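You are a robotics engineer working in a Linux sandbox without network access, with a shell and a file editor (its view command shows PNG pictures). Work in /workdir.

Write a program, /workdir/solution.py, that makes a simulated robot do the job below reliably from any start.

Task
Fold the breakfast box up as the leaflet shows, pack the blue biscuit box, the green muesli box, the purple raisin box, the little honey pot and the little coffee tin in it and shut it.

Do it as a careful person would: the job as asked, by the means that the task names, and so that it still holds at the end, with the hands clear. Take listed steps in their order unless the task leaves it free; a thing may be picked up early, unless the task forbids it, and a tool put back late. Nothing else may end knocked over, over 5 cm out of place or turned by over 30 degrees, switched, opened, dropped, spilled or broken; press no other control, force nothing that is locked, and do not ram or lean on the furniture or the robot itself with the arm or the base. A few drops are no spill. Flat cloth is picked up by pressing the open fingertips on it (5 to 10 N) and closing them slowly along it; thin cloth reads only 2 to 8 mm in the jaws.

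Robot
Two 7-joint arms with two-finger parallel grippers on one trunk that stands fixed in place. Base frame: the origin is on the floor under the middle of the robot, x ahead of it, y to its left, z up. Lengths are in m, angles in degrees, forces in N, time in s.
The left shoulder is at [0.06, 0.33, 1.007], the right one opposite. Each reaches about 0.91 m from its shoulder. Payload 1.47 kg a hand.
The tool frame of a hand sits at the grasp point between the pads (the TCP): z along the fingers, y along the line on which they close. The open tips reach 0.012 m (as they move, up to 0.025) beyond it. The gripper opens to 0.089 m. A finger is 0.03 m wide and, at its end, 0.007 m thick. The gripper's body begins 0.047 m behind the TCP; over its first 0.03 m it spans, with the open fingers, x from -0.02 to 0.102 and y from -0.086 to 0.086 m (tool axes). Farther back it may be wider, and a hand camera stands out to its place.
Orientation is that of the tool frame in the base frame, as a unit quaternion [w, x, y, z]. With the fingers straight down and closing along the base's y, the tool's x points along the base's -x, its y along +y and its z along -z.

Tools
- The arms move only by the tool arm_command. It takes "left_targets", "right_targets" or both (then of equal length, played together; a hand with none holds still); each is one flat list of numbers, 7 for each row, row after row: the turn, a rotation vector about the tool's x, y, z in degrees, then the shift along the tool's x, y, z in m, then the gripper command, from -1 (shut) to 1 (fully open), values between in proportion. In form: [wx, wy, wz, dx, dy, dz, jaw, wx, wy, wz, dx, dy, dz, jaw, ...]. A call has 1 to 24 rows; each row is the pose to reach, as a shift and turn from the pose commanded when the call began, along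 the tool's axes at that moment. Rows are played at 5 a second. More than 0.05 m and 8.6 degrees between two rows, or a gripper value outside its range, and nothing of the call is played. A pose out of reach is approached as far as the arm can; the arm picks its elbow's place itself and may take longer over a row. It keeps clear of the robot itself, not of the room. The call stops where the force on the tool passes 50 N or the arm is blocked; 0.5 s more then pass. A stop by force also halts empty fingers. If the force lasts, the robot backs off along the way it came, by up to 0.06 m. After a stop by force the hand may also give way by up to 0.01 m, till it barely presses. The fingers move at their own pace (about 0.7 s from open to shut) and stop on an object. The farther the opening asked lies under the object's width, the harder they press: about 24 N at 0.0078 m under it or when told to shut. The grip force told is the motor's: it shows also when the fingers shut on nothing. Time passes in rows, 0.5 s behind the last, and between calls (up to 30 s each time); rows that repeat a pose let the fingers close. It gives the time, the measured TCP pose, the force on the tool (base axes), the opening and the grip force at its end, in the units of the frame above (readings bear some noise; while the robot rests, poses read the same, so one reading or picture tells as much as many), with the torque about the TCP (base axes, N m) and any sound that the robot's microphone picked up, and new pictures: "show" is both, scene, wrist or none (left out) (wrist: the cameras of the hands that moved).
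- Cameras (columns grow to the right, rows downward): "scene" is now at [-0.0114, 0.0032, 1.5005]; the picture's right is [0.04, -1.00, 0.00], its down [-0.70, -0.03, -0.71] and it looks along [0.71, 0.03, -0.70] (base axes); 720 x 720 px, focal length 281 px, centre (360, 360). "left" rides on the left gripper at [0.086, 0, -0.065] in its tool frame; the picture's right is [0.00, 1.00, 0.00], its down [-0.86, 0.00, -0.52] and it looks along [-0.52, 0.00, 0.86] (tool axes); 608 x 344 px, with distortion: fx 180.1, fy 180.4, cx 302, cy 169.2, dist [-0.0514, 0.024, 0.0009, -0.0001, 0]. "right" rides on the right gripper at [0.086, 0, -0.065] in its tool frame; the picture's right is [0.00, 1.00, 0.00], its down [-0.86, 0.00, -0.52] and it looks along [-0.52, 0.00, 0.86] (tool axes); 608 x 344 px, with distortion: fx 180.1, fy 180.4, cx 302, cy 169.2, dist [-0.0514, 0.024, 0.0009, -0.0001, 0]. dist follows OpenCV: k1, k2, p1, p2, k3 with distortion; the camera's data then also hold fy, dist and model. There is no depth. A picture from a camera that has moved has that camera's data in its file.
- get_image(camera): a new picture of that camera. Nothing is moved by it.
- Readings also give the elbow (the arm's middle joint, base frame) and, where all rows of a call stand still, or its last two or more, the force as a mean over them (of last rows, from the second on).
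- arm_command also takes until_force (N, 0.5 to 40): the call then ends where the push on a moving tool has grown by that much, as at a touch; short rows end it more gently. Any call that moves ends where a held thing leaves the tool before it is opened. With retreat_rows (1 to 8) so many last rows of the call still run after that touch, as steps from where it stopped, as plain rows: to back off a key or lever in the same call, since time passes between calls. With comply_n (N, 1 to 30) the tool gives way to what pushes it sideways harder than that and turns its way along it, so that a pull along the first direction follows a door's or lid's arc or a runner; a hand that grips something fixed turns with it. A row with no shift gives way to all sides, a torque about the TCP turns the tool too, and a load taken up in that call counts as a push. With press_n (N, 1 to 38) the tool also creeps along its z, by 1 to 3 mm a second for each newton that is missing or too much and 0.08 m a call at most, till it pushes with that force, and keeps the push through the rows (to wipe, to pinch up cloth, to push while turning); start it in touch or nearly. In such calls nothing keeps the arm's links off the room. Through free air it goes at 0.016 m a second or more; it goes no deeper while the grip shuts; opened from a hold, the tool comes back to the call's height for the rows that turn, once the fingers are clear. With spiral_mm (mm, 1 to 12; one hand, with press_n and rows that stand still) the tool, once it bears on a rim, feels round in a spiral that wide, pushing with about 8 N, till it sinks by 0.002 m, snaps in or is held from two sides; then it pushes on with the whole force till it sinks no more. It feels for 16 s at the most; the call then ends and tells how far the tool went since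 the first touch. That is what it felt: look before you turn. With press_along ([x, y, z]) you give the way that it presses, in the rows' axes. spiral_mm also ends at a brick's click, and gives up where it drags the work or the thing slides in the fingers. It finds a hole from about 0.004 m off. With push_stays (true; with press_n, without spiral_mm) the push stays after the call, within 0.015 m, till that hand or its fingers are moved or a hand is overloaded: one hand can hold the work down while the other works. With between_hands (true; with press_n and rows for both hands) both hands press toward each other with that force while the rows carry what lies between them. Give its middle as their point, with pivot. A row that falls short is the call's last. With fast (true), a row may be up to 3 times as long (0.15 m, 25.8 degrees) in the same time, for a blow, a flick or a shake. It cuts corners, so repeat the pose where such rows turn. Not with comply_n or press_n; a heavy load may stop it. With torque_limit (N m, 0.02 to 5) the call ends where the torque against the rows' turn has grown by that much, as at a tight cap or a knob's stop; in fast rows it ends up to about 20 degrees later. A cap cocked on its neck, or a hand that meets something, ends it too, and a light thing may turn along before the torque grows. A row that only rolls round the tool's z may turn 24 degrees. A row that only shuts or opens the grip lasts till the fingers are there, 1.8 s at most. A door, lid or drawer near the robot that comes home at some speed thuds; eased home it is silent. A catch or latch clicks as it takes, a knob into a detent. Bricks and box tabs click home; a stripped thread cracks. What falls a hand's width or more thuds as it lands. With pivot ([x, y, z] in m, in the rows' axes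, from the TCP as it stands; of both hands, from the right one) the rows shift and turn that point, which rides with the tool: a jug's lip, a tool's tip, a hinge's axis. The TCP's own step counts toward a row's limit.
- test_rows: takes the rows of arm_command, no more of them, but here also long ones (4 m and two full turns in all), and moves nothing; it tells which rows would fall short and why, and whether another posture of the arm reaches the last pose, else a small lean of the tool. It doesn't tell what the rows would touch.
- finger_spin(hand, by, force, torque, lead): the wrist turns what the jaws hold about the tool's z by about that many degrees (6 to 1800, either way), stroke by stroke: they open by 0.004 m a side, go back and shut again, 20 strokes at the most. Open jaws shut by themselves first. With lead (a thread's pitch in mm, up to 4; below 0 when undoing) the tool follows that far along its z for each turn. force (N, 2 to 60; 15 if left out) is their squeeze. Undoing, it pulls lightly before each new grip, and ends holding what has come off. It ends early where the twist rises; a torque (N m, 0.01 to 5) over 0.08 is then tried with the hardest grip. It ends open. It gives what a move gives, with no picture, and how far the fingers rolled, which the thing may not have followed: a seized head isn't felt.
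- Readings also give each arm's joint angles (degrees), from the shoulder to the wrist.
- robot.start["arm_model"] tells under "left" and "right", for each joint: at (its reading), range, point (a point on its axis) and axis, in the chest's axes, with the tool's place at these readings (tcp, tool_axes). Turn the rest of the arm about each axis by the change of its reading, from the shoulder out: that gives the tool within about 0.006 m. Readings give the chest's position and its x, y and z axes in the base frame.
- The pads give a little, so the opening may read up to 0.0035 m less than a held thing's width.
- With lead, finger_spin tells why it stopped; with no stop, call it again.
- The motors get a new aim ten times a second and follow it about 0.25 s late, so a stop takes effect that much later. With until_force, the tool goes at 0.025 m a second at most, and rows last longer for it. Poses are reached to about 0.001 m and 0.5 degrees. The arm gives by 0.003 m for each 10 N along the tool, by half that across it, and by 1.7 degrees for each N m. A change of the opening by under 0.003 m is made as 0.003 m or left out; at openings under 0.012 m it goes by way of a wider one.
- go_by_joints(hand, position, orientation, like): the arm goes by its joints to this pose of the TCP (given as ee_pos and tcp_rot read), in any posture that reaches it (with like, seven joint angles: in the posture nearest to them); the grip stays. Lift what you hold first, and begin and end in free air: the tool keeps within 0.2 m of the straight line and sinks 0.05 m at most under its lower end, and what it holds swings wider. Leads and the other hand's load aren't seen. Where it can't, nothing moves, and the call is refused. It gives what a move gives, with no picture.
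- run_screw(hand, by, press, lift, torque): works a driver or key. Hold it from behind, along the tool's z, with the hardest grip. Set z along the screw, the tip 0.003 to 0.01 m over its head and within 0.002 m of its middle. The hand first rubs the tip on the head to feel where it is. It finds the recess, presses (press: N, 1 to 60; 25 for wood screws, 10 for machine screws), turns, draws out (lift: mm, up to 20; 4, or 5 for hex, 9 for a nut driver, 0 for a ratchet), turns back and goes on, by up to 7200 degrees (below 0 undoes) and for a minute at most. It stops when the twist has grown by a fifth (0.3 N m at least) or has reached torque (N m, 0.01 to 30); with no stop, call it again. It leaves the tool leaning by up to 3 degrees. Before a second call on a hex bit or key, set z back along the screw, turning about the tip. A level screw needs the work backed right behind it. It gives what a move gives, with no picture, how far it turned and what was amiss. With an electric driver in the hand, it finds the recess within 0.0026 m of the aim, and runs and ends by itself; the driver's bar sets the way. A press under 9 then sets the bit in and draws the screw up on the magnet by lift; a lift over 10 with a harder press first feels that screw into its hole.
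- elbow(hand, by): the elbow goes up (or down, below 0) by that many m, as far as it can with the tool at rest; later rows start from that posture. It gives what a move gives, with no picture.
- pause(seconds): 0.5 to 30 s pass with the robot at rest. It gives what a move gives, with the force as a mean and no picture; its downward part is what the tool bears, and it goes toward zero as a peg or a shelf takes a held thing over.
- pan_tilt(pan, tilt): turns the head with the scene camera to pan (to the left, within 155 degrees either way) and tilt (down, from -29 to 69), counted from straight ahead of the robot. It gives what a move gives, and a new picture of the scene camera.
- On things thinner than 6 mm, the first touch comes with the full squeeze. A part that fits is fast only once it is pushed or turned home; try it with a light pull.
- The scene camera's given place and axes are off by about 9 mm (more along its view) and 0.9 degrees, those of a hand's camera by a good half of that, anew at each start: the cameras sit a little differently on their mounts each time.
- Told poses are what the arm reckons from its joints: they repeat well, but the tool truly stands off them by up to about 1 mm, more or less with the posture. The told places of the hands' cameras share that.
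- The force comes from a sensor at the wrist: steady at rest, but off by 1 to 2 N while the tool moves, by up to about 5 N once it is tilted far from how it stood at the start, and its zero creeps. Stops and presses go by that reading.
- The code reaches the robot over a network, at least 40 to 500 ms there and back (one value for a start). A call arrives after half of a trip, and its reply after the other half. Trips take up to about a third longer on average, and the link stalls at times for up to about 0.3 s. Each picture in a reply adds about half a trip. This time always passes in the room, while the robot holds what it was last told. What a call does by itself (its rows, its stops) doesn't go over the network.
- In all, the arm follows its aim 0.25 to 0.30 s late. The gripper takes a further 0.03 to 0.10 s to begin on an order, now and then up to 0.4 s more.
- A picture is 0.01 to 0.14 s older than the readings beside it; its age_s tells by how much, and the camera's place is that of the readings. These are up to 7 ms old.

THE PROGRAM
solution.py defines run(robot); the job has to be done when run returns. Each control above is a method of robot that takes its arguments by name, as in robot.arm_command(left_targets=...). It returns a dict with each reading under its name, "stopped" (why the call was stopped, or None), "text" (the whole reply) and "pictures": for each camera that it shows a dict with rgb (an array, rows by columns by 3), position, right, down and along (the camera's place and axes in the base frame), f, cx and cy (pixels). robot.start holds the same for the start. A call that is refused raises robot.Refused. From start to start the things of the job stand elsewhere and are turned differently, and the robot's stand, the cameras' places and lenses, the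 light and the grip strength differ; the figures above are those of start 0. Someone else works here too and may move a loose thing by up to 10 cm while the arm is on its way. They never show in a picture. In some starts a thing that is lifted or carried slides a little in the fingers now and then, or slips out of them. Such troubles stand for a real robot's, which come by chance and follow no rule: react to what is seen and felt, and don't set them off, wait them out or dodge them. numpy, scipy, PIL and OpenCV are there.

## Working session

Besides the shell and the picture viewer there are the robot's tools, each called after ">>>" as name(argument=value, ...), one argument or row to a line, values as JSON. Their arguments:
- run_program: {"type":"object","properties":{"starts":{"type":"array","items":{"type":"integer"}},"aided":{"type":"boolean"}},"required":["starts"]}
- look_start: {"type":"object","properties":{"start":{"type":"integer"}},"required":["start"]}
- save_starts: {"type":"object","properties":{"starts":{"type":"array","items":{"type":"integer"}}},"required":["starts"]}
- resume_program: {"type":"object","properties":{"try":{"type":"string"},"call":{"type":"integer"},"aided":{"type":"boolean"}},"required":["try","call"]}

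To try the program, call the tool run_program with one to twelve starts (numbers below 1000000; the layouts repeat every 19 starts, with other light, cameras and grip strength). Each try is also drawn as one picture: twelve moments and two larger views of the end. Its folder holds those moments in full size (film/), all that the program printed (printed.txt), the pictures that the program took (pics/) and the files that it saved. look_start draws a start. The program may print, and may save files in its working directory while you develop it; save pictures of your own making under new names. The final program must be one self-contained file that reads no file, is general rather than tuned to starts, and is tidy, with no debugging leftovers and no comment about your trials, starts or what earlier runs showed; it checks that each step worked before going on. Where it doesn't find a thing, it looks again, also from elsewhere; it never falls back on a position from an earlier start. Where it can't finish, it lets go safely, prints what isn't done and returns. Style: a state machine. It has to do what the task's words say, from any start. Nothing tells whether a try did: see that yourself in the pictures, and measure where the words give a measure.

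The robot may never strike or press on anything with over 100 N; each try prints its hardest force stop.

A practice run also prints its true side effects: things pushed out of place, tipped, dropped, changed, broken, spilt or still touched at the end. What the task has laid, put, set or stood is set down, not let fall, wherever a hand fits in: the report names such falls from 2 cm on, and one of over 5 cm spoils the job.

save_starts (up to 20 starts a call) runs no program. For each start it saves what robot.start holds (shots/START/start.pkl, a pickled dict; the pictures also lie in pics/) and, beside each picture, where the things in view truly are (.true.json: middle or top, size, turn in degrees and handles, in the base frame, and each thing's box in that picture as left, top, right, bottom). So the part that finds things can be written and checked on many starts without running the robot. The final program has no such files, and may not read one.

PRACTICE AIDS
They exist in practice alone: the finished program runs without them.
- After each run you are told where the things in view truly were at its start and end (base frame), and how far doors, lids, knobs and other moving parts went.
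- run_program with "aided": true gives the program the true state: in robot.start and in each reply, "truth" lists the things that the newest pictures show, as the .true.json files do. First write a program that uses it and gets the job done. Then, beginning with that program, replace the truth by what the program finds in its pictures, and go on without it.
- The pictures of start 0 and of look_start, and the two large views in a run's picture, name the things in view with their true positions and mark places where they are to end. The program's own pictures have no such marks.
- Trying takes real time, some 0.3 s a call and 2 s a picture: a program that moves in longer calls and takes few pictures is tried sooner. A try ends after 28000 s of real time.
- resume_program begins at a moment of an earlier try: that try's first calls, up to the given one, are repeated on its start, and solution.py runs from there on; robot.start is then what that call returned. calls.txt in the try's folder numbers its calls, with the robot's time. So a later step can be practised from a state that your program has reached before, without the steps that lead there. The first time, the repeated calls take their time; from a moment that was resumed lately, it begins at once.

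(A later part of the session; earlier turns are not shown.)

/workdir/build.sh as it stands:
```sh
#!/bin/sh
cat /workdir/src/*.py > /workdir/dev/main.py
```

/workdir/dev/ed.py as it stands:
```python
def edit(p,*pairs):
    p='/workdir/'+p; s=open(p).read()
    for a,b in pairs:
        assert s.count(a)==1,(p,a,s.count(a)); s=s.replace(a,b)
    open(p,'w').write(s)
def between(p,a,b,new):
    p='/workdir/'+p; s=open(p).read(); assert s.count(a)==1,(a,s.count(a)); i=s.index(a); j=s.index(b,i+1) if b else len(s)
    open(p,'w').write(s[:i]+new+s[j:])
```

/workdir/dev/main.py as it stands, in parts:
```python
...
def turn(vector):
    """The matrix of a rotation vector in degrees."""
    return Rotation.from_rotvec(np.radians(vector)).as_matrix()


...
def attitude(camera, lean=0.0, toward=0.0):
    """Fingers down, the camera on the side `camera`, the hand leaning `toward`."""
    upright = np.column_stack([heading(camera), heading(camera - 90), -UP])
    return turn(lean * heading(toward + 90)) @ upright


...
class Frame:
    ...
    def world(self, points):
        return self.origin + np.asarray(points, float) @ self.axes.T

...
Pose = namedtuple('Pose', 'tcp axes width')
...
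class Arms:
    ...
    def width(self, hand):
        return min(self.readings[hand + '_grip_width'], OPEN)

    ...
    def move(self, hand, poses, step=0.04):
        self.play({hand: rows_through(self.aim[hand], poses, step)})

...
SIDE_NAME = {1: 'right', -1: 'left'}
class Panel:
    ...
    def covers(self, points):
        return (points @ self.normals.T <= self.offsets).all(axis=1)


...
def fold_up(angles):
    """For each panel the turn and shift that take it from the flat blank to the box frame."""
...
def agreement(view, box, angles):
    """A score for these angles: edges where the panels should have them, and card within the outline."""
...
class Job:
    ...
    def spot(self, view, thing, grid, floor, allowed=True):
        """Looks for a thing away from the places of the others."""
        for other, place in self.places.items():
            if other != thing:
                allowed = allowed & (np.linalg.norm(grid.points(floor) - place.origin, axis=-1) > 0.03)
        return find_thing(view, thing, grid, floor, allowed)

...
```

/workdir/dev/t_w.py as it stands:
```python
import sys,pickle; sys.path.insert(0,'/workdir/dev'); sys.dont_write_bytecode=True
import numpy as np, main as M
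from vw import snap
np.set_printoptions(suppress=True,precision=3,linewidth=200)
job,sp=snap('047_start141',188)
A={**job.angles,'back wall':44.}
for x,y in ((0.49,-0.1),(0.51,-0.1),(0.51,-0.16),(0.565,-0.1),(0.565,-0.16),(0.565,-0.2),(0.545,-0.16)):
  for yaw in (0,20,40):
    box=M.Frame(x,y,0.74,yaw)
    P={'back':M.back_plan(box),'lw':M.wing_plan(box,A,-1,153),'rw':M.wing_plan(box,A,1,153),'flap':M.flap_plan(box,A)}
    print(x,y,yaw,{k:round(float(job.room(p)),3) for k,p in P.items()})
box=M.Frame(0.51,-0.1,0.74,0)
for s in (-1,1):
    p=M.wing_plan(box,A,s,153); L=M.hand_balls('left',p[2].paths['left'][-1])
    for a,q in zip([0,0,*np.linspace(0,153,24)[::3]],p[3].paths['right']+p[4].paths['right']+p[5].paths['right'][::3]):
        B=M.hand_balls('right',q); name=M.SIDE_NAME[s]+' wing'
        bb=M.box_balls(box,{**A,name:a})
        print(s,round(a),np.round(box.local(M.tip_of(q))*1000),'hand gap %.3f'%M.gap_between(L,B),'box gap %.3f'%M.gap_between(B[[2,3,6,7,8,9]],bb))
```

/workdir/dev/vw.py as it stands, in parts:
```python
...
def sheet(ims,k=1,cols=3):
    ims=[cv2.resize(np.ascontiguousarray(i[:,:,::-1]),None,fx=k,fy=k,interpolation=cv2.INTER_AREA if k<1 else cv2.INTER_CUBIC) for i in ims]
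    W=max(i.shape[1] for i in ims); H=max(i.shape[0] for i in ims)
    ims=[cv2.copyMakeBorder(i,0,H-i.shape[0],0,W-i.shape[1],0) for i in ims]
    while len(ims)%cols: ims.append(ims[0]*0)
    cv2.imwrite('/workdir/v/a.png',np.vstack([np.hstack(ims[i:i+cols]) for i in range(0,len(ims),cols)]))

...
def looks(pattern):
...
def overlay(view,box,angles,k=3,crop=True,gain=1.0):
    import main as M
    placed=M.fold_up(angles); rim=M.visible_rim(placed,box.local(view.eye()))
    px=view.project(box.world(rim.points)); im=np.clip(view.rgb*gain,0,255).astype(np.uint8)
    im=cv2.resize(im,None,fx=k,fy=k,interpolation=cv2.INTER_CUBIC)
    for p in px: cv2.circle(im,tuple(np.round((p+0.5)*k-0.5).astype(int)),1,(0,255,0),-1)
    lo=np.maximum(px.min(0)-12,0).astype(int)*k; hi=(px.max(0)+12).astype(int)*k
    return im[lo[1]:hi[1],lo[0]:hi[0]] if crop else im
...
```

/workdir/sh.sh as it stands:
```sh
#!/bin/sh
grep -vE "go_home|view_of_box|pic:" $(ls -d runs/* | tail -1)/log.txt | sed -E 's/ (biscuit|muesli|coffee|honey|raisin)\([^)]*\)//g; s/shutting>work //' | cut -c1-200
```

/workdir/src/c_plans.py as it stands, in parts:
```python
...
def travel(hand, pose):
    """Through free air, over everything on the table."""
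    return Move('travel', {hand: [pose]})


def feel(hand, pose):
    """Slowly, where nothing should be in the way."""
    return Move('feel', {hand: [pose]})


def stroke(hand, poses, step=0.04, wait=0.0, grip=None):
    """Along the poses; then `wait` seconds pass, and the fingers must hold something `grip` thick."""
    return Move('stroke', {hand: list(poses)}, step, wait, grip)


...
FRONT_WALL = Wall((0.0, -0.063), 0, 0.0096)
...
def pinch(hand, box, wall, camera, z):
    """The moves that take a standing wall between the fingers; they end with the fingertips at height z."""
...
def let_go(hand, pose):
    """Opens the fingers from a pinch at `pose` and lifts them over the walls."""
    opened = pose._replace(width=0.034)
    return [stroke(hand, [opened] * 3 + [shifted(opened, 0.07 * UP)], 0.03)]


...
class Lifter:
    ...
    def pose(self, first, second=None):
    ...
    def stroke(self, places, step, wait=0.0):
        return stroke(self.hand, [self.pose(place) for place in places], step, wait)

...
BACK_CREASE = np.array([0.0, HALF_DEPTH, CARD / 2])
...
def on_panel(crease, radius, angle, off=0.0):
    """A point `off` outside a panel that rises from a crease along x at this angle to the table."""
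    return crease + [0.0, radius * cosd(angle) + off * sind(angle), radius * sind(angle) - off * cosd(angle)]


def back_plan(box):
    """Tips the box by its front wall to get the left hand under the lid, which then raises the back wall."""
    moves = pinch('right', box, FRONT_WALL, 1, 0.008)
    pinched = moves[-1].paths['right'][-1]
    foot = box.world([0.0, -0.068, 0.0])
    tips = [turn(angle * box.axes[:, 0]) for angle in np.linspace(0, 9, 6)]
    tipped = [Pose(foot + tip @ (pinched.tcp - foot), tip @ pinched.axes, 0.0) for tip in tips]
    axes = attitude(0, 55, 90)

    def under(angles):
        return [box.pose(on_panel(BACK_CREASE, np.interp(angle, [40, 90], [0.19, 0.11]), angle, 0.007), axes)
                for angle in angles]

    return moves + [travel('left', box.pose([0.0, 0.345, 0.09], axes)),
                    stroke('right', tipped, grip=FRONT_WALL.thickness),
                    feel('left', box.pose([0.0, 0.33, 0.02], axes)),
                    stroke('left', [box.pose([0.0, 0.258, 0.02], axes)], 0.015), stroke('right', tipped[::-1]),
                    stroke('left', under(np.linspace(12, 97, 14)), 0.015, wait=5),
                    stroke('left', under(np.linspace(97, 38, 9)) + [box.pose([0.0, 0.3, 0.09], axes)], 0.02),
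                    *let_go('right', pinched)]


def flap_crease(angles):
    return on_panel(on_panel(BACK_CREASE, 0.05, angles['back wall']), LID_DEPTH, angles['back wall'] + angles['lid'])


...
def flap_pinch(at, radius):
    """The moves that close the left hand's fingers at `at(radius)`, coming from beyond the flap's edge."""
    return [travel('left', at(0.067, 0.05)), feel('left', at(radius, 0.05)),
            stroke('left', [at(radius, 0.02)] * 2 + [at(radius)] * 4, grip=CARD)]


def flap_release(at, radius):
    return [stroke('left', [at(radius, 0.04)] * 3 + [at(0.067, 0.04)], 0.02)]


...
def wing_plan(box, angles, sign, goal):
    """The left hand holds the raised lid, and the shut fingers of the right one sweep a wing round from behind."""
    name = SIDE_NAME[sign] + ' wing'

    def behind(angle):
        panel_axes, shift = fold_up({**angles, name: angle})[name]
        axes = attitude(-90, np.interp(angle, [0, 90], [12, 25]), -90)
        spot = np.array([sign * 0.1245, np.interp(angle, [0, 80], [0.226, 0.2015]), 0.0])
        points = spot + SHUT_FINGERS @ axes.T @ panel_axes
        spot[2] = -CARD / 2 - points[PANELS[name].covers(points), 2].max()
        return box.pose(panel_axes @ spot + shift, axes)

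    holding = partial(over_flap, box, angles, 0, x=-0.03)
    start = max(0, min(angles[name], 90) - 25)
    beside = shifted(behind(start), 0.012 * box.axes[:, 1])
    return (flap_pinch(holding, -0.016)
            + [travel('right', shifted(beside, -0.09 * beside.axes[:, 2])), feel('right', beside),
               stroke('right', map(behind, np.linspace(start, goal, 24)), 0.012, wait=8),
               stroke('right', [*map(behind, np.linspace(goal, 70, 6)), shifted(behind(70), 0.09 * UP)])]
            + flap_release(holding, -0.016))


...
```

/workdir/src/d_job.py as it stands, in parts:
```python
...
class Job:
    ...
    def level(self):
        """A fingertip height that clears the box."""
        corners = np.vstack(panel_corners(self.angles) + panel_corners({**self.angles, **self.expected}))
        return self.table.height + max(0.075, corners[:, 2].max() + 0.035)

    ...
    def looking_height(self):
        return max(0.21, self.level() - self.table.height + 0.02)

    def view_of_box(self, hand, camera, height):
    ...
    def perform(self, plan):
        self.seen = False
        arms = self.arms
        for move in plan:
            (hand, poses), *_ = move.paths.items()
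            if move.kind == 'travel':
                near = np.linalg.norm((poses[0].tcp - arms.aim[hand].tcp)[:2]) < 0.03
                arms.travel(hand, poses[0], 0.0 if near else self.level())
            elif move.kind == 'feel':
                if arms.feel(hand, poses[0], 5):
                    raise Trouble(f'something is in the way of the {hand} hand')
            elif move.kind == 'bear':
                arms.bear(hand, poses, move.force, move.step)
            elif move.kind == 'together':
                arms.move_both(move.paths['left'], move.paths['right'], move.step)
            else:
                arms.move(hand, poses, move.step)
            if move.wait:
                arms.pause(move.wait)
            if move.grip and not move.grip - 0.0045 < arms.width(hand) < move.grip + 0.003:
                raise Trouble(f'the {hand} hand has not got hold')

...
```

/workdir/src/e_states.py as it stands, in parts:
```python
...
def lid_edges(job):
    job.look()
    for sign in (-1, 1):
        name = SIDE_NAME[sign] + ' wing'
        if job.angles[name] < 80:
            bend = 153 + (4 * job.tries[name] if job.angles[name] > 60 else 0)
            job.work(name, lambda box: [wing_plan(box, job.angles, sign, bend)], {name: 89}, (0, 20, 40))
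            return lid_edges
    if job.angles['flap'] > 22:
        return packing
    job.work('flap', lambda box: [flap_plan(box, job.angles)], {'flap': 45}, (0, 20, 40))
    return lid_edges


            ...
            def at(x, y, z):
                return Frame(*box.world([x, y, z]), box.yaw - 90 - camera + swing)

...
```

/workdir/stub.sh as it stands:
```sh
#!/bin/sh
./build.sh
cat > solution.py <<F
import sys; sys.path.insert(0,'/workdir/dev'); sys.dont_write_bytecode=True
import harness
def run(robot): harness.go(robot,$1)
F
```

View /workdir/runs/048_start141/film.png

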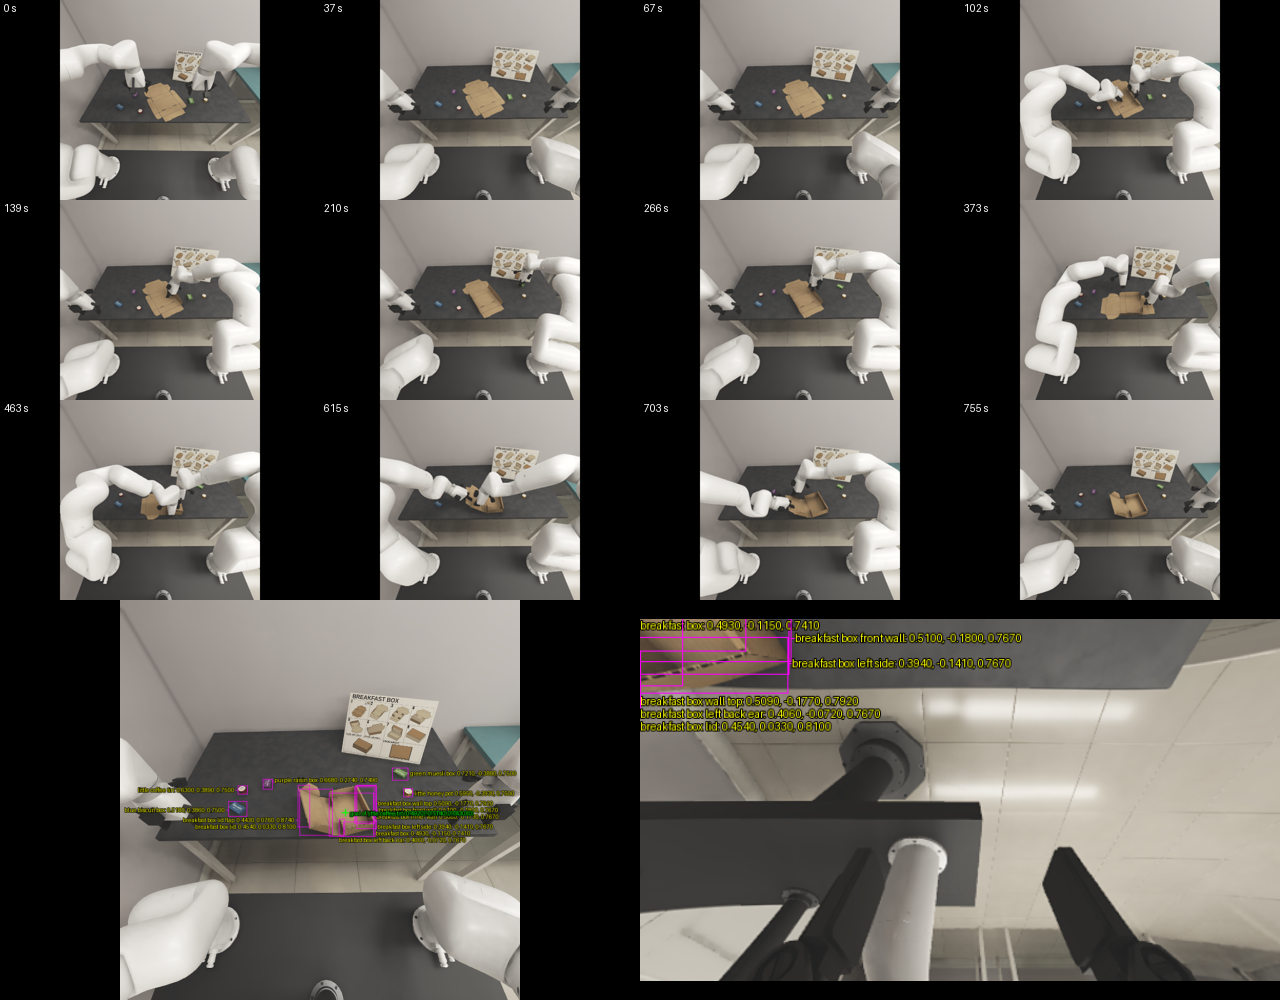

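```bash
cd /workdir; python3 -c "
import cv2,numpy as np
ims=[cv2.imread('runs/048_start141/film/'+f) for f in ('09_615s.png','10_703s.png')]
print(ims[0].shape)
h=ims[0].shape[0]
c=[cv2.resize(i[int(.27*h):int(.62*h),int(.25*h):int(.65*h)],None,fx=1600/h,fy=1600/h,interpolation=cv2.INTER_CUBIC) for i in ims]
cv2.imwrite('v/a.png',np.hstack(c))"
```

```text
(400, 640, 3)
```

View /workdir/v/a.png

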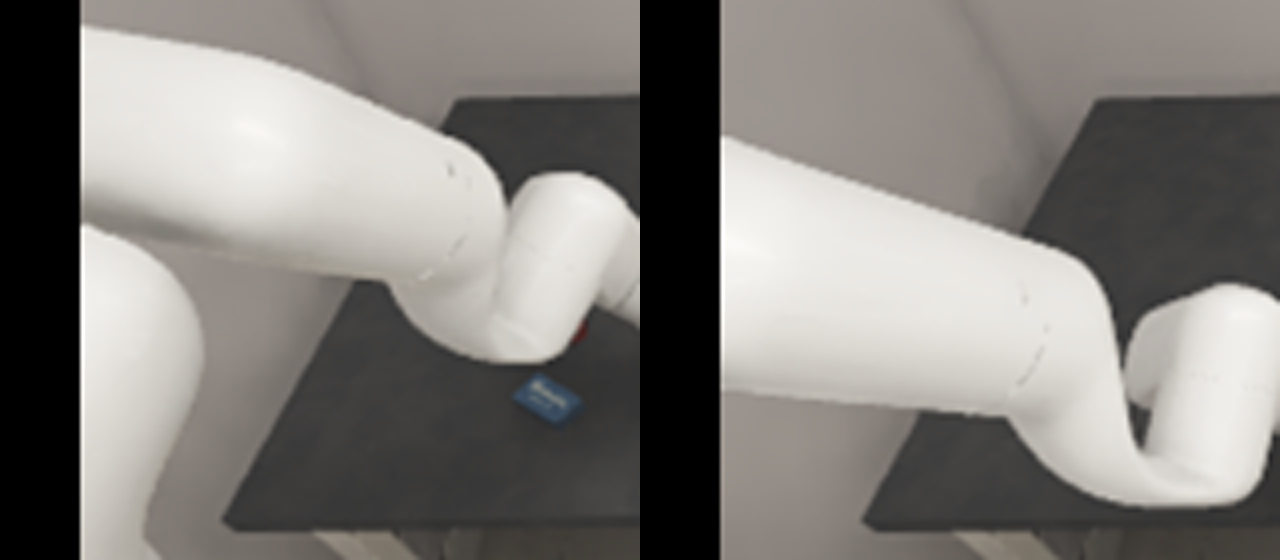

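```bash
cd /workdir; python3 -c "
import cv2,numpy as np
ims=[cv2.imread('runs/048_start141/film/'+f) for f in ('09_615s.png','10_703s.png')]
c=[cv2.resize(i[140:250,250:390],None,fx=4.5,fy=4.5,interpolation=cv2.INTER_CUBIC) for i in ims]
cv2.imwrite('v/a.png',np.hstack(c))"
```

```text
(no output)
```

View /workdir/v/a.png

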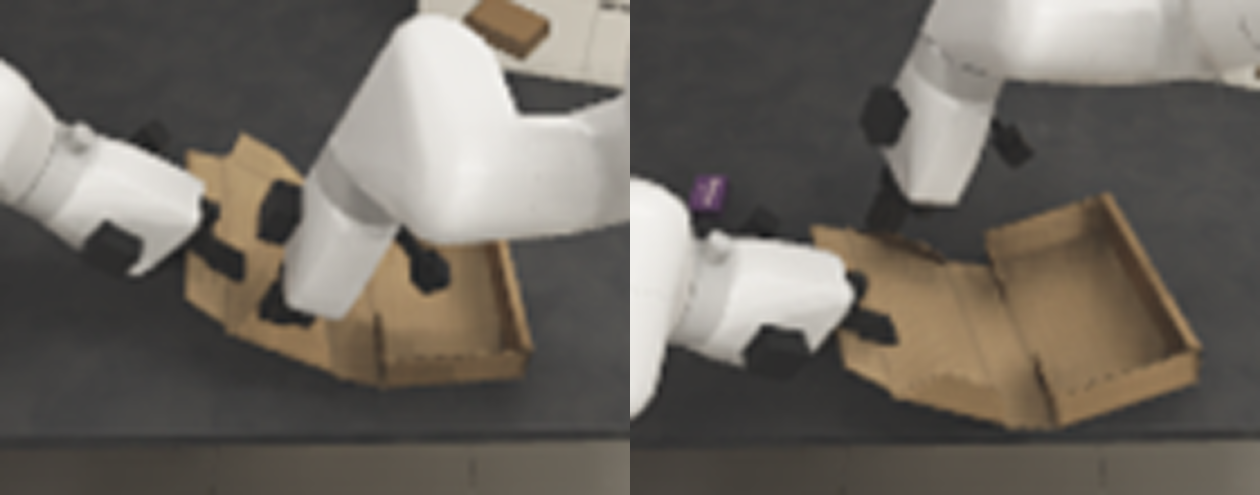

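```bash
cd /workdir; cat > /tmp/e4.py <<'EOF'
import sys; sys.path.insert(0,'/workdir/dev')
from ed import *
edit('src/c_plans.py',
("""        return [box.pose(on_panel(BACK_CREASE, np.interp(angle, [40, 90], [0.19, 0.11]), angle, 0.007), axes)
                for angle in angles]
""","""        return [box.pose(on_panel(BACK_CREASE, np.interp(angle, [20, 55], [0.19, 0.11]), angle, 0.007),
                         attitude(0, np.interp(angle, [12, 35], [55, 80]), 90)) for angle in angles]
"""),
("+ [box.pose([0.0, 0.3, 0.09], axes)], 0.02)","+ [box.pose([0.0, 0.27, 0.08], attitude(0, 70, 90))], 0.02)"),
("np.interp(angle, [0, 90], [12, 25])","np.interp(angle, [0, 90], [15, 25])"),
("np.array([sign * 0.1245, np.interp(angle, [0, 80], [0.226, 0.2015]), 0.0])","np.array([sign * 0.1245, 0.224, 0.0])"),
("x=-0.03)","x=0.03 * sign)"),
("flap_pinch(holding, -0.016)","flap_pinch(holding, -0.02)"),("flap_release(holding, -0.016)","flap_release(holding, -0.02)"))
EOF
python3 /tmp/e4.py; ./stub.sh "resume=('047_start141',188),state='back_wall',stop='packing'"; python3 dev/t_w.py | tail -26
```

```text
0.565 -0.2 0 {'back': 0.162, 'lw': 0.069, 'rw': 0.008, 'flap': -0.039}
0.565 -0.2 20 {'back': 0.154, 'lw': 0.113, 'rw': 0.036, 'flap': -0.043}
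0.565 -0.2 40 {'back': 0.132, 'lw': 0.145, 'rw': 0.058, 'flap': -0.044}
0.545 -0.16 0 {'back': 0.135, 'lw': 0.058, 'rw': 0.011, 'flap': 0.003}
0.545 -0.16 20 {'back': 0.182, 'lw': 0.101, 'rw': 0.036, 'flap': -0.0}
0.545 -0.16 40 {'back': 0.147, 'lw': 0.15, 'rw': 0.059, 'flap': -0.002}
-1 0 [-124.  195.  170.] hand gap 0.053 box gap 0.088
-1 0 [-124.  218.   83.] hand gap 0.028 box gap 0.007
-1 0 [-124.  206.   83.] hand gap 0.034 box gap 0.013
-1 20 [-134.  195.   95.] hand gap 0.048 box gap 0.031
-1 40 [-135.  182.  109.] hand gap 0.058 box gap 0.037
-1 60 [-127.  170.  121.] hand gap 0.064 box gap 0.043
-1 80 [-113.  162.  129.] hand gap 0.054 box gap 0.048
-1 100 [-99. 160. 131.] hand gap 0.043 box gap 0.050
-1 120 [-88. 161. 130.] hand gap 0.033 box gap 0.053
-1 140 [-78. 165. 126.] hand gap 0.021 box gap 0.056
1 0 [125. 195. 170.] hand gap 0.000 box gap 0.088
1 0 [125. 218.  83.] hand gap -0.025 box gap 0.007
1 0 [125. 206.  83.] hand gap -0.014 box gap 0.013
1 20 [134. 195.  95.] hand gap 0.006 box gap 0.031
1 40 [135. 182. 109.] hand gap 0.025 box gap 0.037
1 60 [127. 170. 121.] hand gap 0.040 box gap 0.043
1 80 [113. 162. 129.] hand gap 0.046 box gap 0.048
1 100 [ 99. 160. 131.] hand gap 0.043 box gap 0.050
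1 120 [ 88. 161. 130.] hand gap 0.033 box gap 0.053
1 140 [ 78. 165. 126.] hand gap 0.021 box gap 0.056
```

>>> resume_program(
  try="047_start141",
  call=188,
  aided=true,
)

```text
start 141: the program ran to its end; ended at 908 s after 115 calls; force stops 0; side effects: none; picture: runs/049_start141/film.png
truly, at the start (base frame, m): breakfast box middle [0.571, -0.028, 0.741], turned -63.0 degrees; blue biscuit box middle [0.518, 0.386, 0.75], turned -123.0 degrees; breakfast box inside top [0.572, -0.027, 0.743], turned -63.0 degrees; green muesli box middle [0.585, -0.259, 0.75], turned 7.0 degrees; purple raisin box middle [0.668, 0.274, 0.749], turned 178.0 degrees; little honey pot middle [0.595, -0.393, 0.75], turned 48.0 degrees; little coffee tin middle [0.471, 0.196, 0.75], turned -46.0 degrees; breakfast box left side middle [0.513, 0.085, 0.741], turned to 0.0 degrees (shut 90.0, open 0.0); breakfast box left front ear middle [0.431, 0.043, 0.741], turned to -0.0 degrees (shut 90.0, open 0.0); breakfast box inner wall middle [0.439, -0.095, 0.741], turned to -0.0 degrees (shut 90.0, open 0.0); breakfast box right front ear middle [0.545, -0.182, 0.741], turned to -0.0 degrees (shut 90.0, open 0.0); breakfast box wall top middle [0.464, -0.082, 0.741], turned to -0.0 degrees (shut 90.0, open 0.0); breakfast box front wall middle [0.489, -0.069, 0.741], turned to -0.0 degrees (shut 90.0, open 0.0); breakfast box left back ear middle [0.595, 0.126, 0.741], turned to 0.0 degrees (shut 90.0, open 0.0); breakfast box right side middle [0.628, -0.141, 0.741], turned to 0.0 degrees (shut 90.0, open 0.0); breakfast box left lid wing middle [0.68, 0.157, 0.741], turned to 0.0 degrees (shut 90.0, open 0.0)
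truly, at the end (base frame, m): breakfast box middle [0.527, -0.189, 0.741], turned 3.0 degrees; blue biscuit box middle [0.518, 0.386, 0.75], turned -123.0 degrees; breakfast box inside top [0.527, -0.188, 0.743], turned 3.0 degrees; green muesli box middle [0.721, -0.388, 0.75], turned 46.0 degrees; purple raisin box middle [0.668, 0.274, 0.749], turned 178.0 degrees; little honey pot middle [0.595, -0.393, 0.75], turned 48.0 degrees; little coffee tin middle [0.63, 0.389, 0.75], turned -46.0 degrees; breakfast box left front ear middle [0.457, -0.256, 0.767], turned to 89.6 degrees (shut 90.0, open 0.0); breakfast box left side middle [0.425, -0.194, 0.767], turned to 89.3 degrees (shut 90.0, open 0.0); breakfast box wall top middle [0.53, -0.253, 0.792], turned to 88.7 degrees (shut 90.0, open 0.0); breakfast box front wall middle [0.53, -0.256, 0.767], turned to 89.4 degrees (shut 90.0, open 0.0); breakfast box inner wall middle [0.53, -0.249, 0.767], turned to 90.5 degrees (shut 90.0, open 0.0); breakfast box left back ear middle [0.45, -0.129, 0.767], turned to 89.2 degrees (shut 90.0, open 0.0); breakfast box left lid wing middle [0.404, -0.034, 0.804], turned to 0.2 degrees (shut 90.0, open 0.0); breakfast box back wall middle [0.523, -0.1, 0.751], turned to 23.1 degrees (shut 90.0, open 0.0)
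truly, parts that move: breakfast box left side turns from 90 (shut) to 0 (open) degrees: 0 at the start, 0 to 89.6 on the way, 89.3 at the end; breakfast box left front ear turns from 90 (shut) to 0 (open) degrees: -0 at the start, -0 to 89.6 on the way, 89.6 at the end; breakfast box inner wall turns from 90 (shut) to 0 (open) degrees: -0 at the start, -0 to 90.5 on the way, 90.5 at the end; breakfast box right front ear turns from 90 (shut) to 0 (open) degrees: -0 at the start, -0 to -0 on the way, -0 at the end; breakfast box wall top turns from 90 (shut) to 0 (open) degrees: -0 at the start, -0 to 90.2 on the way, 88.7 at the end; breakfast box front wall turns from 90 (shut) to 0 (open) degrees: -0 at the start, -0 to 90 on the way, 89.4 at the end; breakfast box left back ear turns from 90 (shut) to 0 (open) degrees: 0 at the start, 0 to 90.2 on the way, 89.2 at the end; breakfast box right side turns from 90 (shut) to 0 (open) degrees: 0 at the start, 0 to 89.3 on the way, 89.1 at the end
```

```bash
cd /workdir; ./sh.sh
```

```text
189 work>travel r(-1,-64,74) F(0,0,0) w40 box(0,-1,1;0,0) FW=89 IW=89 lbE=90 lfE=90 lS=90 rS=89 WT=90
190 work>feel r(-1,-64,10) F(0,0,0) w40
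191 back_wall>work r(-1,-64,8) F(0,-1,5) w9
192 work>travel l(0,345,90) F(1,0,0) w0
193 back_wall>work r(0,-65,8) F(-1,1,3) w9 box(1,-2,10;0,8)
194 work>feel l(0,330,20) F(1,0,0) w0
195 back_wall>work l(0,258,19) F(1,0,0) w0
196 back_wall>work r(-1,-64,8) F(-1,-1,4) w9 box(1,-1,1;0,0) LID=6
197 back_wall>work l(0,60,110) F(2,1,1) w0 BW=62 LID=56
198 work>pause l(0,60,110) F(1,1,0) w0 r(0,-65,8) F(-2,-1,3) w9 BW=63 LID=53
199 back_wall>work l(0,269,79) F(1,0,0) w0 LID=26
200 back_wall>work r(-1,-64,77) F(0,0,0) w34
== back_wall at 200 t=566 real=105 cpu=1
   box [ 0.509 -0.103] -0.0 err [-0.  -0.5] -0.0 BW=40/29 LID=0/26
== lid_edges at 205 t=576 real=129 cpu=3
206 work>travel l(-30,250,155) F(1,0,0) w50 rbE=88
207 work>feel l(-30,184,99) F(1,0,0) w50 box(15,-64,8;4,6) BW=26
208 lid_edges>work l(-30,184,99) F(1,0,0) w0 box(15,-66,-0;4,0) LID=25
209 work>travel r(-126,203,155) F(0,0,0) w0
210 work>travel r(-125,204,156) F(0,0,0) w0
211 work>feel r(-125,228,69) F(0,0,0) w0
212 lid_edges>work r(-76,175,117) F(0,0,0) w0 box(16,-68,-0;2,0)
213 lid_edges>work r(-73,177,115) F(0,0,0) w0
214 work>pause l(-30,184,99) F(1,0,0) w0 r(-73,177,115) F(0,0,0) w0
215 lid_edges>work r(-120,174,209) F(0,0,0) w0
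216 lid_edges>work l(-30,250,155) F(1,0,0) w40
== lid_edges at 216 t=618 real=204 cpu=3
   box [ 0.526 -0.172] 2.1 err [ 0.7 -0.8] 0.1 BW=39/26 LID=0/25 lW=88/0
227 work>travel l(30,252,151) F(1,0,0) w50
228 work>feel l(30,185,96) F(1,0,0) w50
229 lid_edges>work l(30,185,96) F(1,0,0) w3 box(-2,-9,14;-0,3) LID=17
230 work>travel r(126,205,152) F(0,0,0) w0
231 work>travel r(124,207,152) F(0,0,0) w0
232 work>feel r(125,230,66) F(0,-1,3) w0
233 lid_edges>work r(75,178,115) F(0,0,0) w0
234 lid_edges>work r(73,180,112) F(0,0,0) w0
235 work>pause l(30,185,96) F(1,0,0) w3 r(73,180,112) F(0,0,0) w0
236 lid_edges>work r(120,176,206) F(0,0,0) w0 box(-2,-9,12;-0,3)
237 lid_edges>work l(29,252,151) F(1,0,0) w40 box(-1,-5,-0;-0,0) LID=20
== lid_edges at 237 t=680 real=375 cpu=7
   box [ 0.525 -0.178] 2.2 err [-0.4 -1.3] 0.2 BW=38/24 LID=0/20 rW=68/0 lW=88/0
244 work>travel l(30,255,148) F(1,0,0) w50
245 work>feel l(30,186,95) F(1,-1,0) w50
246 lid_edges>work l(30,186,94) F(1,0,0) w3 box(0,-8,10;-0,0) BW=24 LID=15
247 work>travel r(137,175,179) F(0,0,1) w0
248 work>travel r(138,174,180) F(0,0,0) w0
249 work>feel r(137,204,95) F(0,0,0) w0
250 lid_edges>work r(72,182,109) F(0,0,0) w0
251 work>pause l(30,186,94) F(1,0,1) w3 r(72,181,109) F(0,0,0) w0
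252 lid_edges>work r(121,177,205) F(0,0,0) w0
253 lid_edges>work l(29,255,148) F(1,0,0) w40 box(1,-3,-0;-0,0) LID=20
== lid_edges at 253 t=734 real=512 cpu=10
   box [ 0.526 -0.182] 2.3 err [-0.3 -0.9] 0.3 BW=37/24 LID=0/20 rW=68/0 lW=88/0
260 work>travel l(30,258,144) F(1,0,0) w50
261 work>feel l(30,188,92) F(1,0,0) w50
262 lid_edges>work l(30,188,92) F(1,0,0) w3 box(-1,-6,12;-0,2) LID=16
263 work>travel r(139,176,179) F(-1,0,0) w0
264 work>feel r(139,205,94) F(0,0,0) w0
265 lid_edges>work r(73,183,109) F(0,0,0) w0
266 lid_edges>work r(72,185,106) F(0,0,0) w0
267 work>pause l(30,188,92) F(1,0,0) w3 r(72,185,106) F(0,0,0) w0
268 lid_edges>work r(121,179,204) F(0,0,0) w0
269 lid_edges>work l(30,258,145) F(1,0,0) w40 box(0,-2,-0;1,0) LID=19
== lid_edges at 269 t=789 real=646 cpu=13
   box [ 0.526 -0.184] 2.4 err [ 0.  -0.3] -0.6 BW=36/24 LID=0/19 rW=67/0 lW=88/0
275 work>travel l(30,260,141) F(1,0,0) w50
276 work>feel l(30,189,90) F(1,0,0) w50
277 lid_edges>work l(30,189,89) F(0,0,0) w3 box(-0,-7,11;-0,2) LID=15
278 work>travel r(140,178,175) F(0,0,0) w0
279 work>feel r(140,208,91) F(0,0,0) w0
280 lid_edges>work r(71,188,102) F(-1,0,0) w0
281 work>pause l(30,190,90) F(0,0,0) w3 r(71,188,103) F(0,0,0) w0
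282 lid_edges>work r(122,180,202) F(-1,0,0) w0
283 lid_edges>work l(29,260,141) F(0,0,0) w40 box(1,-3,-0;1,0) LID=19
== lid_edges at 283 t=842 real=754 cpu=16
   box [ 0.527 -0.188] 2.4 err [-0.2 -0.5] -0.6 BW=36/23 LID=0/19 rW=68/1 lW=88/0
289 work>travel l(31,260,141) F(0,0,0) w50
290 work>feel l(30,189,90) F(1,0,1) w50
291 lid_edges>work l(30,190,90) F(1,0,0) w3 box(-1,-6,12;-0,2) LID=15
292 work>travel r(139,177,176) F(0,0,0) w0
293 work>feel r(139,207,91) F(0,0,0) w0
294 lid_edges>work r(71,189,100) F(0,0,0) w0
295 work>pause l(30,190,90) F(0,0,0) w3 r(71,189,100) F(0,0,0) w0
296 lid_edges>work r(122,181,201) F(0,0,0) w0
297 lid_edges>work l(30,260,141) F(1,0,0) w40 box(0,-1,-0;1,0) LID=19
== lid_edges at 297 t=895 real=847 cpu=18
   box [ 0.527 -0.19 ] 2.6 err [-0.  -1.2] -0.4 BW=36/23 LID=0/19 rW=68/0 lW=88/0
Trouble in folding the lid's wings and flap: no headway with the right wing
Not done: folding the lid's wings and flap, packing the things, shutting the lid.
end t=908 real=870 cpu=21
```

```bash
cd /workdir; cat > dev/t_l.py <<'EOF'
import sys; sys.path.insert(0,'/workdir/dev'); sys.dont_write_bytecode=True
import numpy as np, main as M
from vw import *
L=list(looks('04[89]_start141'))
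ims=[]
for l in L:
    t=l['tangles']; v=l['view']; b=l['box']
    best=max(((M.agreement(v,b,{**t,'back wall':w,'lid':d}),w,d) for w in range(14,60,2) for d in range(0,40,2)))
    print(l['file'][-26:],'true',{k:round(t[k]) for k in ('back wall','lid','flap','left wing','right wing')},'score true %.1f'%M.agreement(v,b,t),'fit %.1f'%M.agreement(v,b,l['angles']),'best2d %.1f %d %d'%best)
for i in (0,4,6,7): ims.append(overlay(L[i]['view'],L[i]['box'],L[i]['angles'],k=1,crop=False,gain=1.2))
sheet(ims,1,2)
EOF
python3 dev/t_l.py; grep -hE " w[0-4]( |$)" runs/047_*/log.txt | grep -E "bring_box|front_wall>work l" | grep -oE " w[0-9]+" | sort | uniq -c
```

```text
/048_start141/look_204.pkl true {'back wall': 36, 'lid': 17, 'flap': 1, 'left wing': 0, 'right wing': 0} score true 1189.4 fit 1194.7 best2d 1198.5 30 26
/048_start141/look_219.pkl true {'back wall': 32, 'lid': 13, 'flap': -1, 'left wing': 85, 'right wing': 0} score true 1179.5 fit 1174.7 best2d 1181.9 34 10
/048_start141/look_231.pkl true {'back wall': 32, 'lid': 14, 'flap': -1, 'left wing': 85, 'right wing': 0} score true 1117.4 fit 1115.9 best2d 1120.9 32 12
/048_start141/look_250.pkl true {'back wall': 31, 'lid': 13, 'flap': 0, 'left wing': 85, 'right wing': 75} score true 1040.0 fit 1043.6 best2d 1045.2 32 10
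/048_start141/look_263.pkl true {'back wall': 30, 'lid': 15, 'flap': 41, 'left wing': 85, 'right wing': 75} score true 1048.9 fit 1054.6 best2d 1059.8 30 12
/049_start141/look_203.pkl true {'back wall': 29, 'lid': 26, 'flap': 1, 'left wing': 0, 'right wing': 0} score true 1168.6 fit 1158.6 best2d 1173.1 26 30
/049_start141/look_223.pkl true {'back wall': 26, 'lid': 25, 'flap': 1, 'left wing': 0, 'right wing': 0} score true 1126.0 fit 1121.6 best2d 1139.0 30 16
/049_start141/look_240.pkl true {'back wall': 24, 'lid': 20, 'flap': -1, 'left wing': 0, 'right wing': 0} score true 1091.6 fit 1086.7 best2d 1094.0 28 14
/049_start141/look_256.pkl true {'back wall': 24, 'lid': 20, 'flap': -1, 'left wing': 0, 'right wing': 0} score true 1097.2 fit 1101.6 best2d 1102.5 30 10
/049_start141/look_272.pkl true {'back wall': 24, 'lid': 19, 'flap': -1, 'left wing': 0, 'right wing': 0} score true 1073.2 fit 1079.7 best2d 1077.6 28 12
/049_start141/look_286.pkl true {'back wall': 23, 'lid': 19, 'flap': -1, 'left wing': 0, 'right wing': 1} score true 1064.2 fit 1067.1 best2d 1068.2 26 14
/049_start141/look_301.pkl true {'back wall': 23, 'lid': 19, 'flap': 0, 'left wing': 0, 'right wing': 0} score true 1064.8 fit 1066.2 best2d 1068.1 26 14
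     25  w3
```

View /workdir/v/a.png

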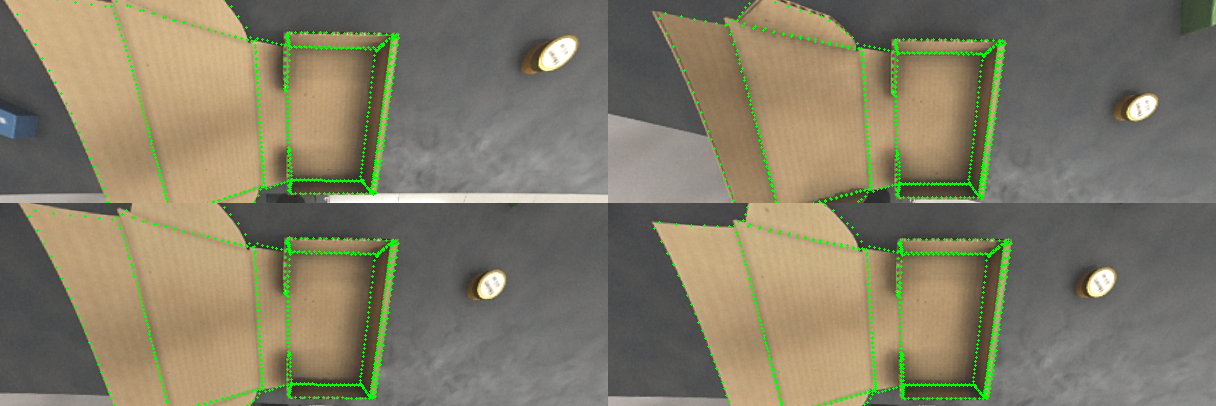

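```bash
cd /workdir; cat > dev/t_q.py <<'EOF'
import sys; sys.path.insert(0,'/workdir/dev'); sys.dont_write_bytecode=True
import numpy as np, main as M
from itertools import product
F=np.array([(x*M.FINGER_HALF_WIDTH,y*(M.FINGER_END+0.12*b),-b) for x,y,b in product(np.linspace(-1,1,13),(-1,1),np.arange(0,0.05,0.0015))])
name='right wing'; P=M.PANELS[name]
def path(beta,lam,sx,sy,goal=160):
    A={**M.FLAT,'back wall':beta}; out=[]
    for a in np.linspace(0,goal,24):
        R,t=M.fold_up({**A,name:a})[name]
        ax=M.attitude(-90,np.interp(a,*lam)+(beta-44),-90); spot=np.array([np.interp(a,*sx),np.interp(a,*sy),0.])
        pts=spot+M.SHUT_FINGERS@ax.T@R; spot[2]=-M.CARD/2-pts[P.covers(pts),2].max()
        out.append((R@spot+t,ax))
    return [(out[0][0]+[0,0.012,0],out[0][1])]+out
def sim(beta,pa,err,T):
    R0,_=T[0]; e=R0@err; i=0; top=0
    def hit(k,pts):
        R,t=T[k]; q=(pts-t)@R; return (P.covers(q)&(np.abs(q[:,2])<M.CARD/2)).any()
    first=True
    for (p,ax),(p2,_) in zip(pa,pa[1:]):
        for s in np.linspace(0,1,8)[:-1]:
            pts=p+(p2-p)*s+e+F@ax.T
            if first and hit(0,pts): return -1
            first=False
            while i<178 and hit(i,pts): i+=1
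            top=max(top,i); rest=max(0,int(0.62*top-5))
            while i>rest and not hit(i-1,pts): i-=1
    return top
if __name__=='__main__':
  beta=44.; T=[M.fold_up({**M.FLAT,'back wall':beta,name:a})[name] for a in range(180)]
  C={'048':(([0,90],[12,25]),([0,1],[.1245,.1245]),([0,80],[.226,.2015])),
   '049':(([0,90],[21,31]),([0,1],[.1245,.1245]),([0,80],[.224,.224])),
   'a':(([0,90],[10,25]),([30,80],[.118,.1245]),([0,50],[.223,.2015])),
   'b':(([20,90],[5,25]),([30,80],[.118,.1265]),([0,50],[.223,.205])),
   'c':(([30,100],[10,25]),([40,90],[.118,.1265]),([0,50],[.22,.208]))}
  for k,c in C.items():
    pa=path(beta,*c)
    print(k,'radial',[sim(beta,pa,np.array([0,d/1000,0]),T) for d in (-8,-4,0,4,8,12,16)],'x',[sim(beta,pa,np.array([d/1000,0,0]),T) for d in (-6,-3,3,6,9)],'n',[sim(beta,pa,np.array([0,0,d/1000]),T) for d in (-6,6,12)],'both',[sim(beta,pa,np.array([d,d,d])/1000,T) for d in (3,5,7)])
EOF
time python3 dev/t_q.py
```

```text
048 radial [160, 160, 160, 160, 158, 156, 153] x [163, 161, 157, 155, 152] n [170, 150, 143] both [152, 147, 9]
049 radial [163, 161, 159, 158, 156, 0, 0] x [161, 161, 158, 156, 154] n [170, 150, 96] both [151, 147, 5]
a radial [160, 160, 160, 160, 158, 156, 153] x [163, 161, 157, 155, 152] n [170, 150, 143] both [152, 147, 142]
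b radial [160, 160, 160, 158, 156, 153, 151] x [162, 161, 158, 155, 152] n [170, 151, 142] both [151, 146, 141]
c radial [161, 161, 160, 158, 155, 154, 152] x [162, 162, 160, 158, 155] n [170, 151, 143] both [152, 146, 140]
real	0m2.334s
user	0m2.419s
sys	0m0.072s
```

```bash
cd /workdir; cat > /tmp/e5.py <<'EOF'
import sys; sys.path.insert(0,'/workdir/dev')
from ed import *
between('src/c_plans.py','def back_plan','def flap_crease','''def back_plan(box):
    """Tips the box by its front wall to get the left hand under the lid, which then raises the back wall.

    The fingers bear on the lid close to the wall and only slide away from it, so the lid's own crease stays straight.
    """
    moves = pinch('right', box, FRONT_WALL, 1, 0.012)
    pinched = moves[-1].paths['right'][-1]
    foot = box.world([0.0, -0.068, 0.0])
    tips = [turn(angle * box.axes[:, 0]) for angle in np.linspace(0, 37, 9)]
    tipped = [Pose(foot + tip @ (pinched.tcp - foot), tip @ pinched.axes, 0.0) for tip in tips]
    axes = attitude(0, 88, 90)
    aside = box.pose([0.0, 0.31, 0.095], axes)

    def under(angles):
        return [box.pose(on_panel(BACK_CREASE, 0.115, angle, 0.007), axes) for angle in angles]

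    return moves + [travel('left', aside), stroke('right', tipped, grip=FRONT_WALL.thickness),
                    feel('left', *under([60])), stroke('right', tipped[::-1], 0.005),
                    stroke('left', under(np.linspace(60, 97, 7)), 0.015, wait=5),
                    stroke('left', under(np.linspace(97, 55, 7)) + [aside], 0.02), *let_go('right', pinched)]


''')
edit('src/c_plans.py',
("np.interp(angle, [0, 90], [15, 25])","np.interp(angle, [30, 100], [10, 25])"),
("np.array([sign * 0.1245, 0.224, 0.0])","np.array([sign * np.interp(angle, [40, 90], [0.118, 0.1265]),\n                         np.interp(angle, [0, 50], [0.22, 0.206]), 0.0])"),
("x=0.03 * sign)","x=-0.02)"),
("[travel('left', at(0.067, 0.05)), feel('left', at(radius, 0.05)),","[travel('left', at(0.067, 0.07)), feel('left', at(radius, 0.07)),"),
("[at(radius, 0.02)] * 2 + [at(radius)] * 4","[at(radius, 0.04), at(radius, 0.02)] + [at(radius)] * 4"))
edit('src/e_states.py',("""    for sign in (-1, 1):
        name = SIDE_NAME[sign] + ' wing'
        if job.angles[name] < 80:
            bend = 153 + (4 * job.tries[name] if job.angles[name] > 60 else 0)
""","""    for sign, bend in ((-1, 160), (1, 168)):
        name = SIDE_NAME[sign] + ' wing'
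        if job.angles[name] < 80:
            bend += 5 * job.tries[name] if job.angles[name] > 60 else 0
"""))
edit('src/d_job.py',("""        return max(0.21, self.level() - self.table.height + 0.02)
""","""        \"\"\"It clears the box; the wings of the raised lid are in the picture only from higher up.\"\"\"
        least = 0.32 if any('wing' in name for name in self.expected) else 0.21
        return max(least, self.level() - self.table.height + 0.02)
"""),
("not move.grip - 0.0045 < arms.width(hand)","not max(0.001, move.grip - 0.0045) < arms.width(hand)"))
EOF
python3 /tmp/e5.py; ./stub.sh "resume=('047_start141',188),state='back_wall',stop='packing',patch=harness.few"; cat >> dev/harness.py <<'EOF'
def few(job):
    c=job.count
    M.Job_count=type(job).count
    type(job).count=lambda s,t,m:M.Job_count(s,t,2 if m==5 else m)
    M.MOST_TROUBLES=1
EOF
python3 dev/t_w.py | tail -41
```

```text
0.49 -0.1 0 {'back': 0.055, 'lw': 0.036, 'rw': 0.017, 'flap': 0.084}
0.49 -0.1 20 {'back': 0.186, 'lw': 0.074, 'rw': 0.044, 'flap': 0.08}
0.49 -0.1 40 {'back': 0.12, 'lw': 0.118, 'rw': 0.075, 'flap': 0.079}
0.51 -0.1 0 {'back': 0.055, 'lw': 0.04, 'rw': 0.001, 'flap': 0.07}
0.51 -0.1 20 {'back': 0.17, 'lw': 0.078, 'rw': 0.029, 'flap': 0.066}
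0.51 -0.1 40 {'back': 0.1, 'lw': 0.123, 'rw': 0.06, 'flap': 0.065}
0.51 -0.16 0 {'back': 0.115, 'lw': 0.049, 'rw': 0.031, 'flap': 0.027}
0.51 -0.16 20 {'back': 0.172, 'lw': 0.089, 'rw': 0.064, 'flap': 0.023}
0.51 -0.16 40 {'back': 0.102, 'lw': 0.137, 'rw': 0.09, 'flap': 0.022}
0.565 -0.1 0 {'back': 0.062, 'lw': 0.048, 'rw': -0.044, 'flap': 0.03}
0.565 -0.1 20 {'back': 0.121, 'lw': 0.088, 'rw': -0.013, 'flap': 0.026}
0.565 -0.1 40 {'back': 0.046, 'lw': 0.134, 'rw': 0.016, 'flap': 0.024}
0.565 -0.16 0 {'back': 0.122, 'lw': 0.058, 'rw': -0.015, 'flap': -0.011}
0.565 -0.16 20 {'back': 0.118, 'lw': 0.099, 'rw': 0.02, 'flap': -0.014}
0.565 -0.16 40 {'back': 0.047, 'lw': 0.148, 'rw': 0.045, 'flap': -0.016}
0.565 -0.2 0 {'back': 0.155, 'lw': 0.065, 'rw': 0.002, 'flap': -0.039}
0.565 -0.2 20 {'back': 0.112, 'lw': 0.107, 'rw': 0.036, 'flap': -0.043}
0.565 -0.2 40 {'back': 0.044, 'lw': 0.149, 'rw': 0.062, 'flap': -0.044}
0.545 -0.16 0 {'back': 0.119, 'lw': 0.055, 'rw': 0.002, 'flap': 0.003}
0.545 -0.16 20 {'back': 0.137, 'lw': 0.095, 'rw': 0.036, 'flap': -0.0}
0.545 -0.16 40 {'back': 0.067, 'lw': 0.144, 'rw': 0.061, 'flap': -0.002}
-1 0 [-118.  203.  166.] hand gap 0.049 box gap 0.078
-1 0 [-118.  219.   77.] hand gap 0.024 box gap -0.003
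-1 0 [-118.  207.   77.] hand gap 0.031 box gap 0.003
-1 20 [-132.  197.   79.] hand gap 0.048 box gap 0.016
-1 40 [-140.  182.   87.] hand gap 0.065 box gap 0.017
-1 60 [-128.  160.  106.] hand gap 0.073 box gap 0.031
-1 80 [-114.  149.  117.] hand gap 0.066 box gap 0.040
-1 100 [-100.  145.  120.] hand gap 0.056 box gap 0.045
-1 120 [-90. 146. 120.] hand gap 0.048 box gap 0.049
-1 140 [-80. 149. 117.] hand gap 0.037 box gap 0.054
1 0 [118. 203. 166.] hand gap 0.022 box gap 0.078
1 0 [118. 219.  77.] hand gap -0.004 box gap -0.003
1 0 [118. 207.  77.] hand gap 0.002 box gap 0.003
1 20 [132. 197.  79.] hand gap 0.020 box gap 0.016
1 40 [140. 182.  87.] hand gap 0.039 box gap 0.017
1 60 [128. 160. 106.] hand gap 0.056 box gap 0.031
1 80 [114. 149. 117.] hand gap 0.065 box gap 0.040
1 100 [100. 145. 120.] hand gap 0.071 box gap 0.045
1 120 [ 90. 146. 120.] hand gap 0.069 box gap 0.049
1 140 [ 80. 149. 117.] hand gap 0.065 box gap 0.054
```

```bash
cd /workdir; sed -i 's/on_panel(BACK_CREASE, 0.115, angle, 0.007)/on_panel(BACK_CREASE, 0.115, angle, 0.004)/' src/c_plans.py; ./stub.sh "resume=('047_start141',188),state='back_wall',stop='packing',patch=harness.few"; cat solution.py
```

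```text
import sys; sys.path.insert(0,'/workdir/dev'); sys.dont_write_bytecode=True
import harness
def run(robot): harness.go(robot,resume=('047_start141',188),state='back_wall',stop='packing',patch=harness.few)
```

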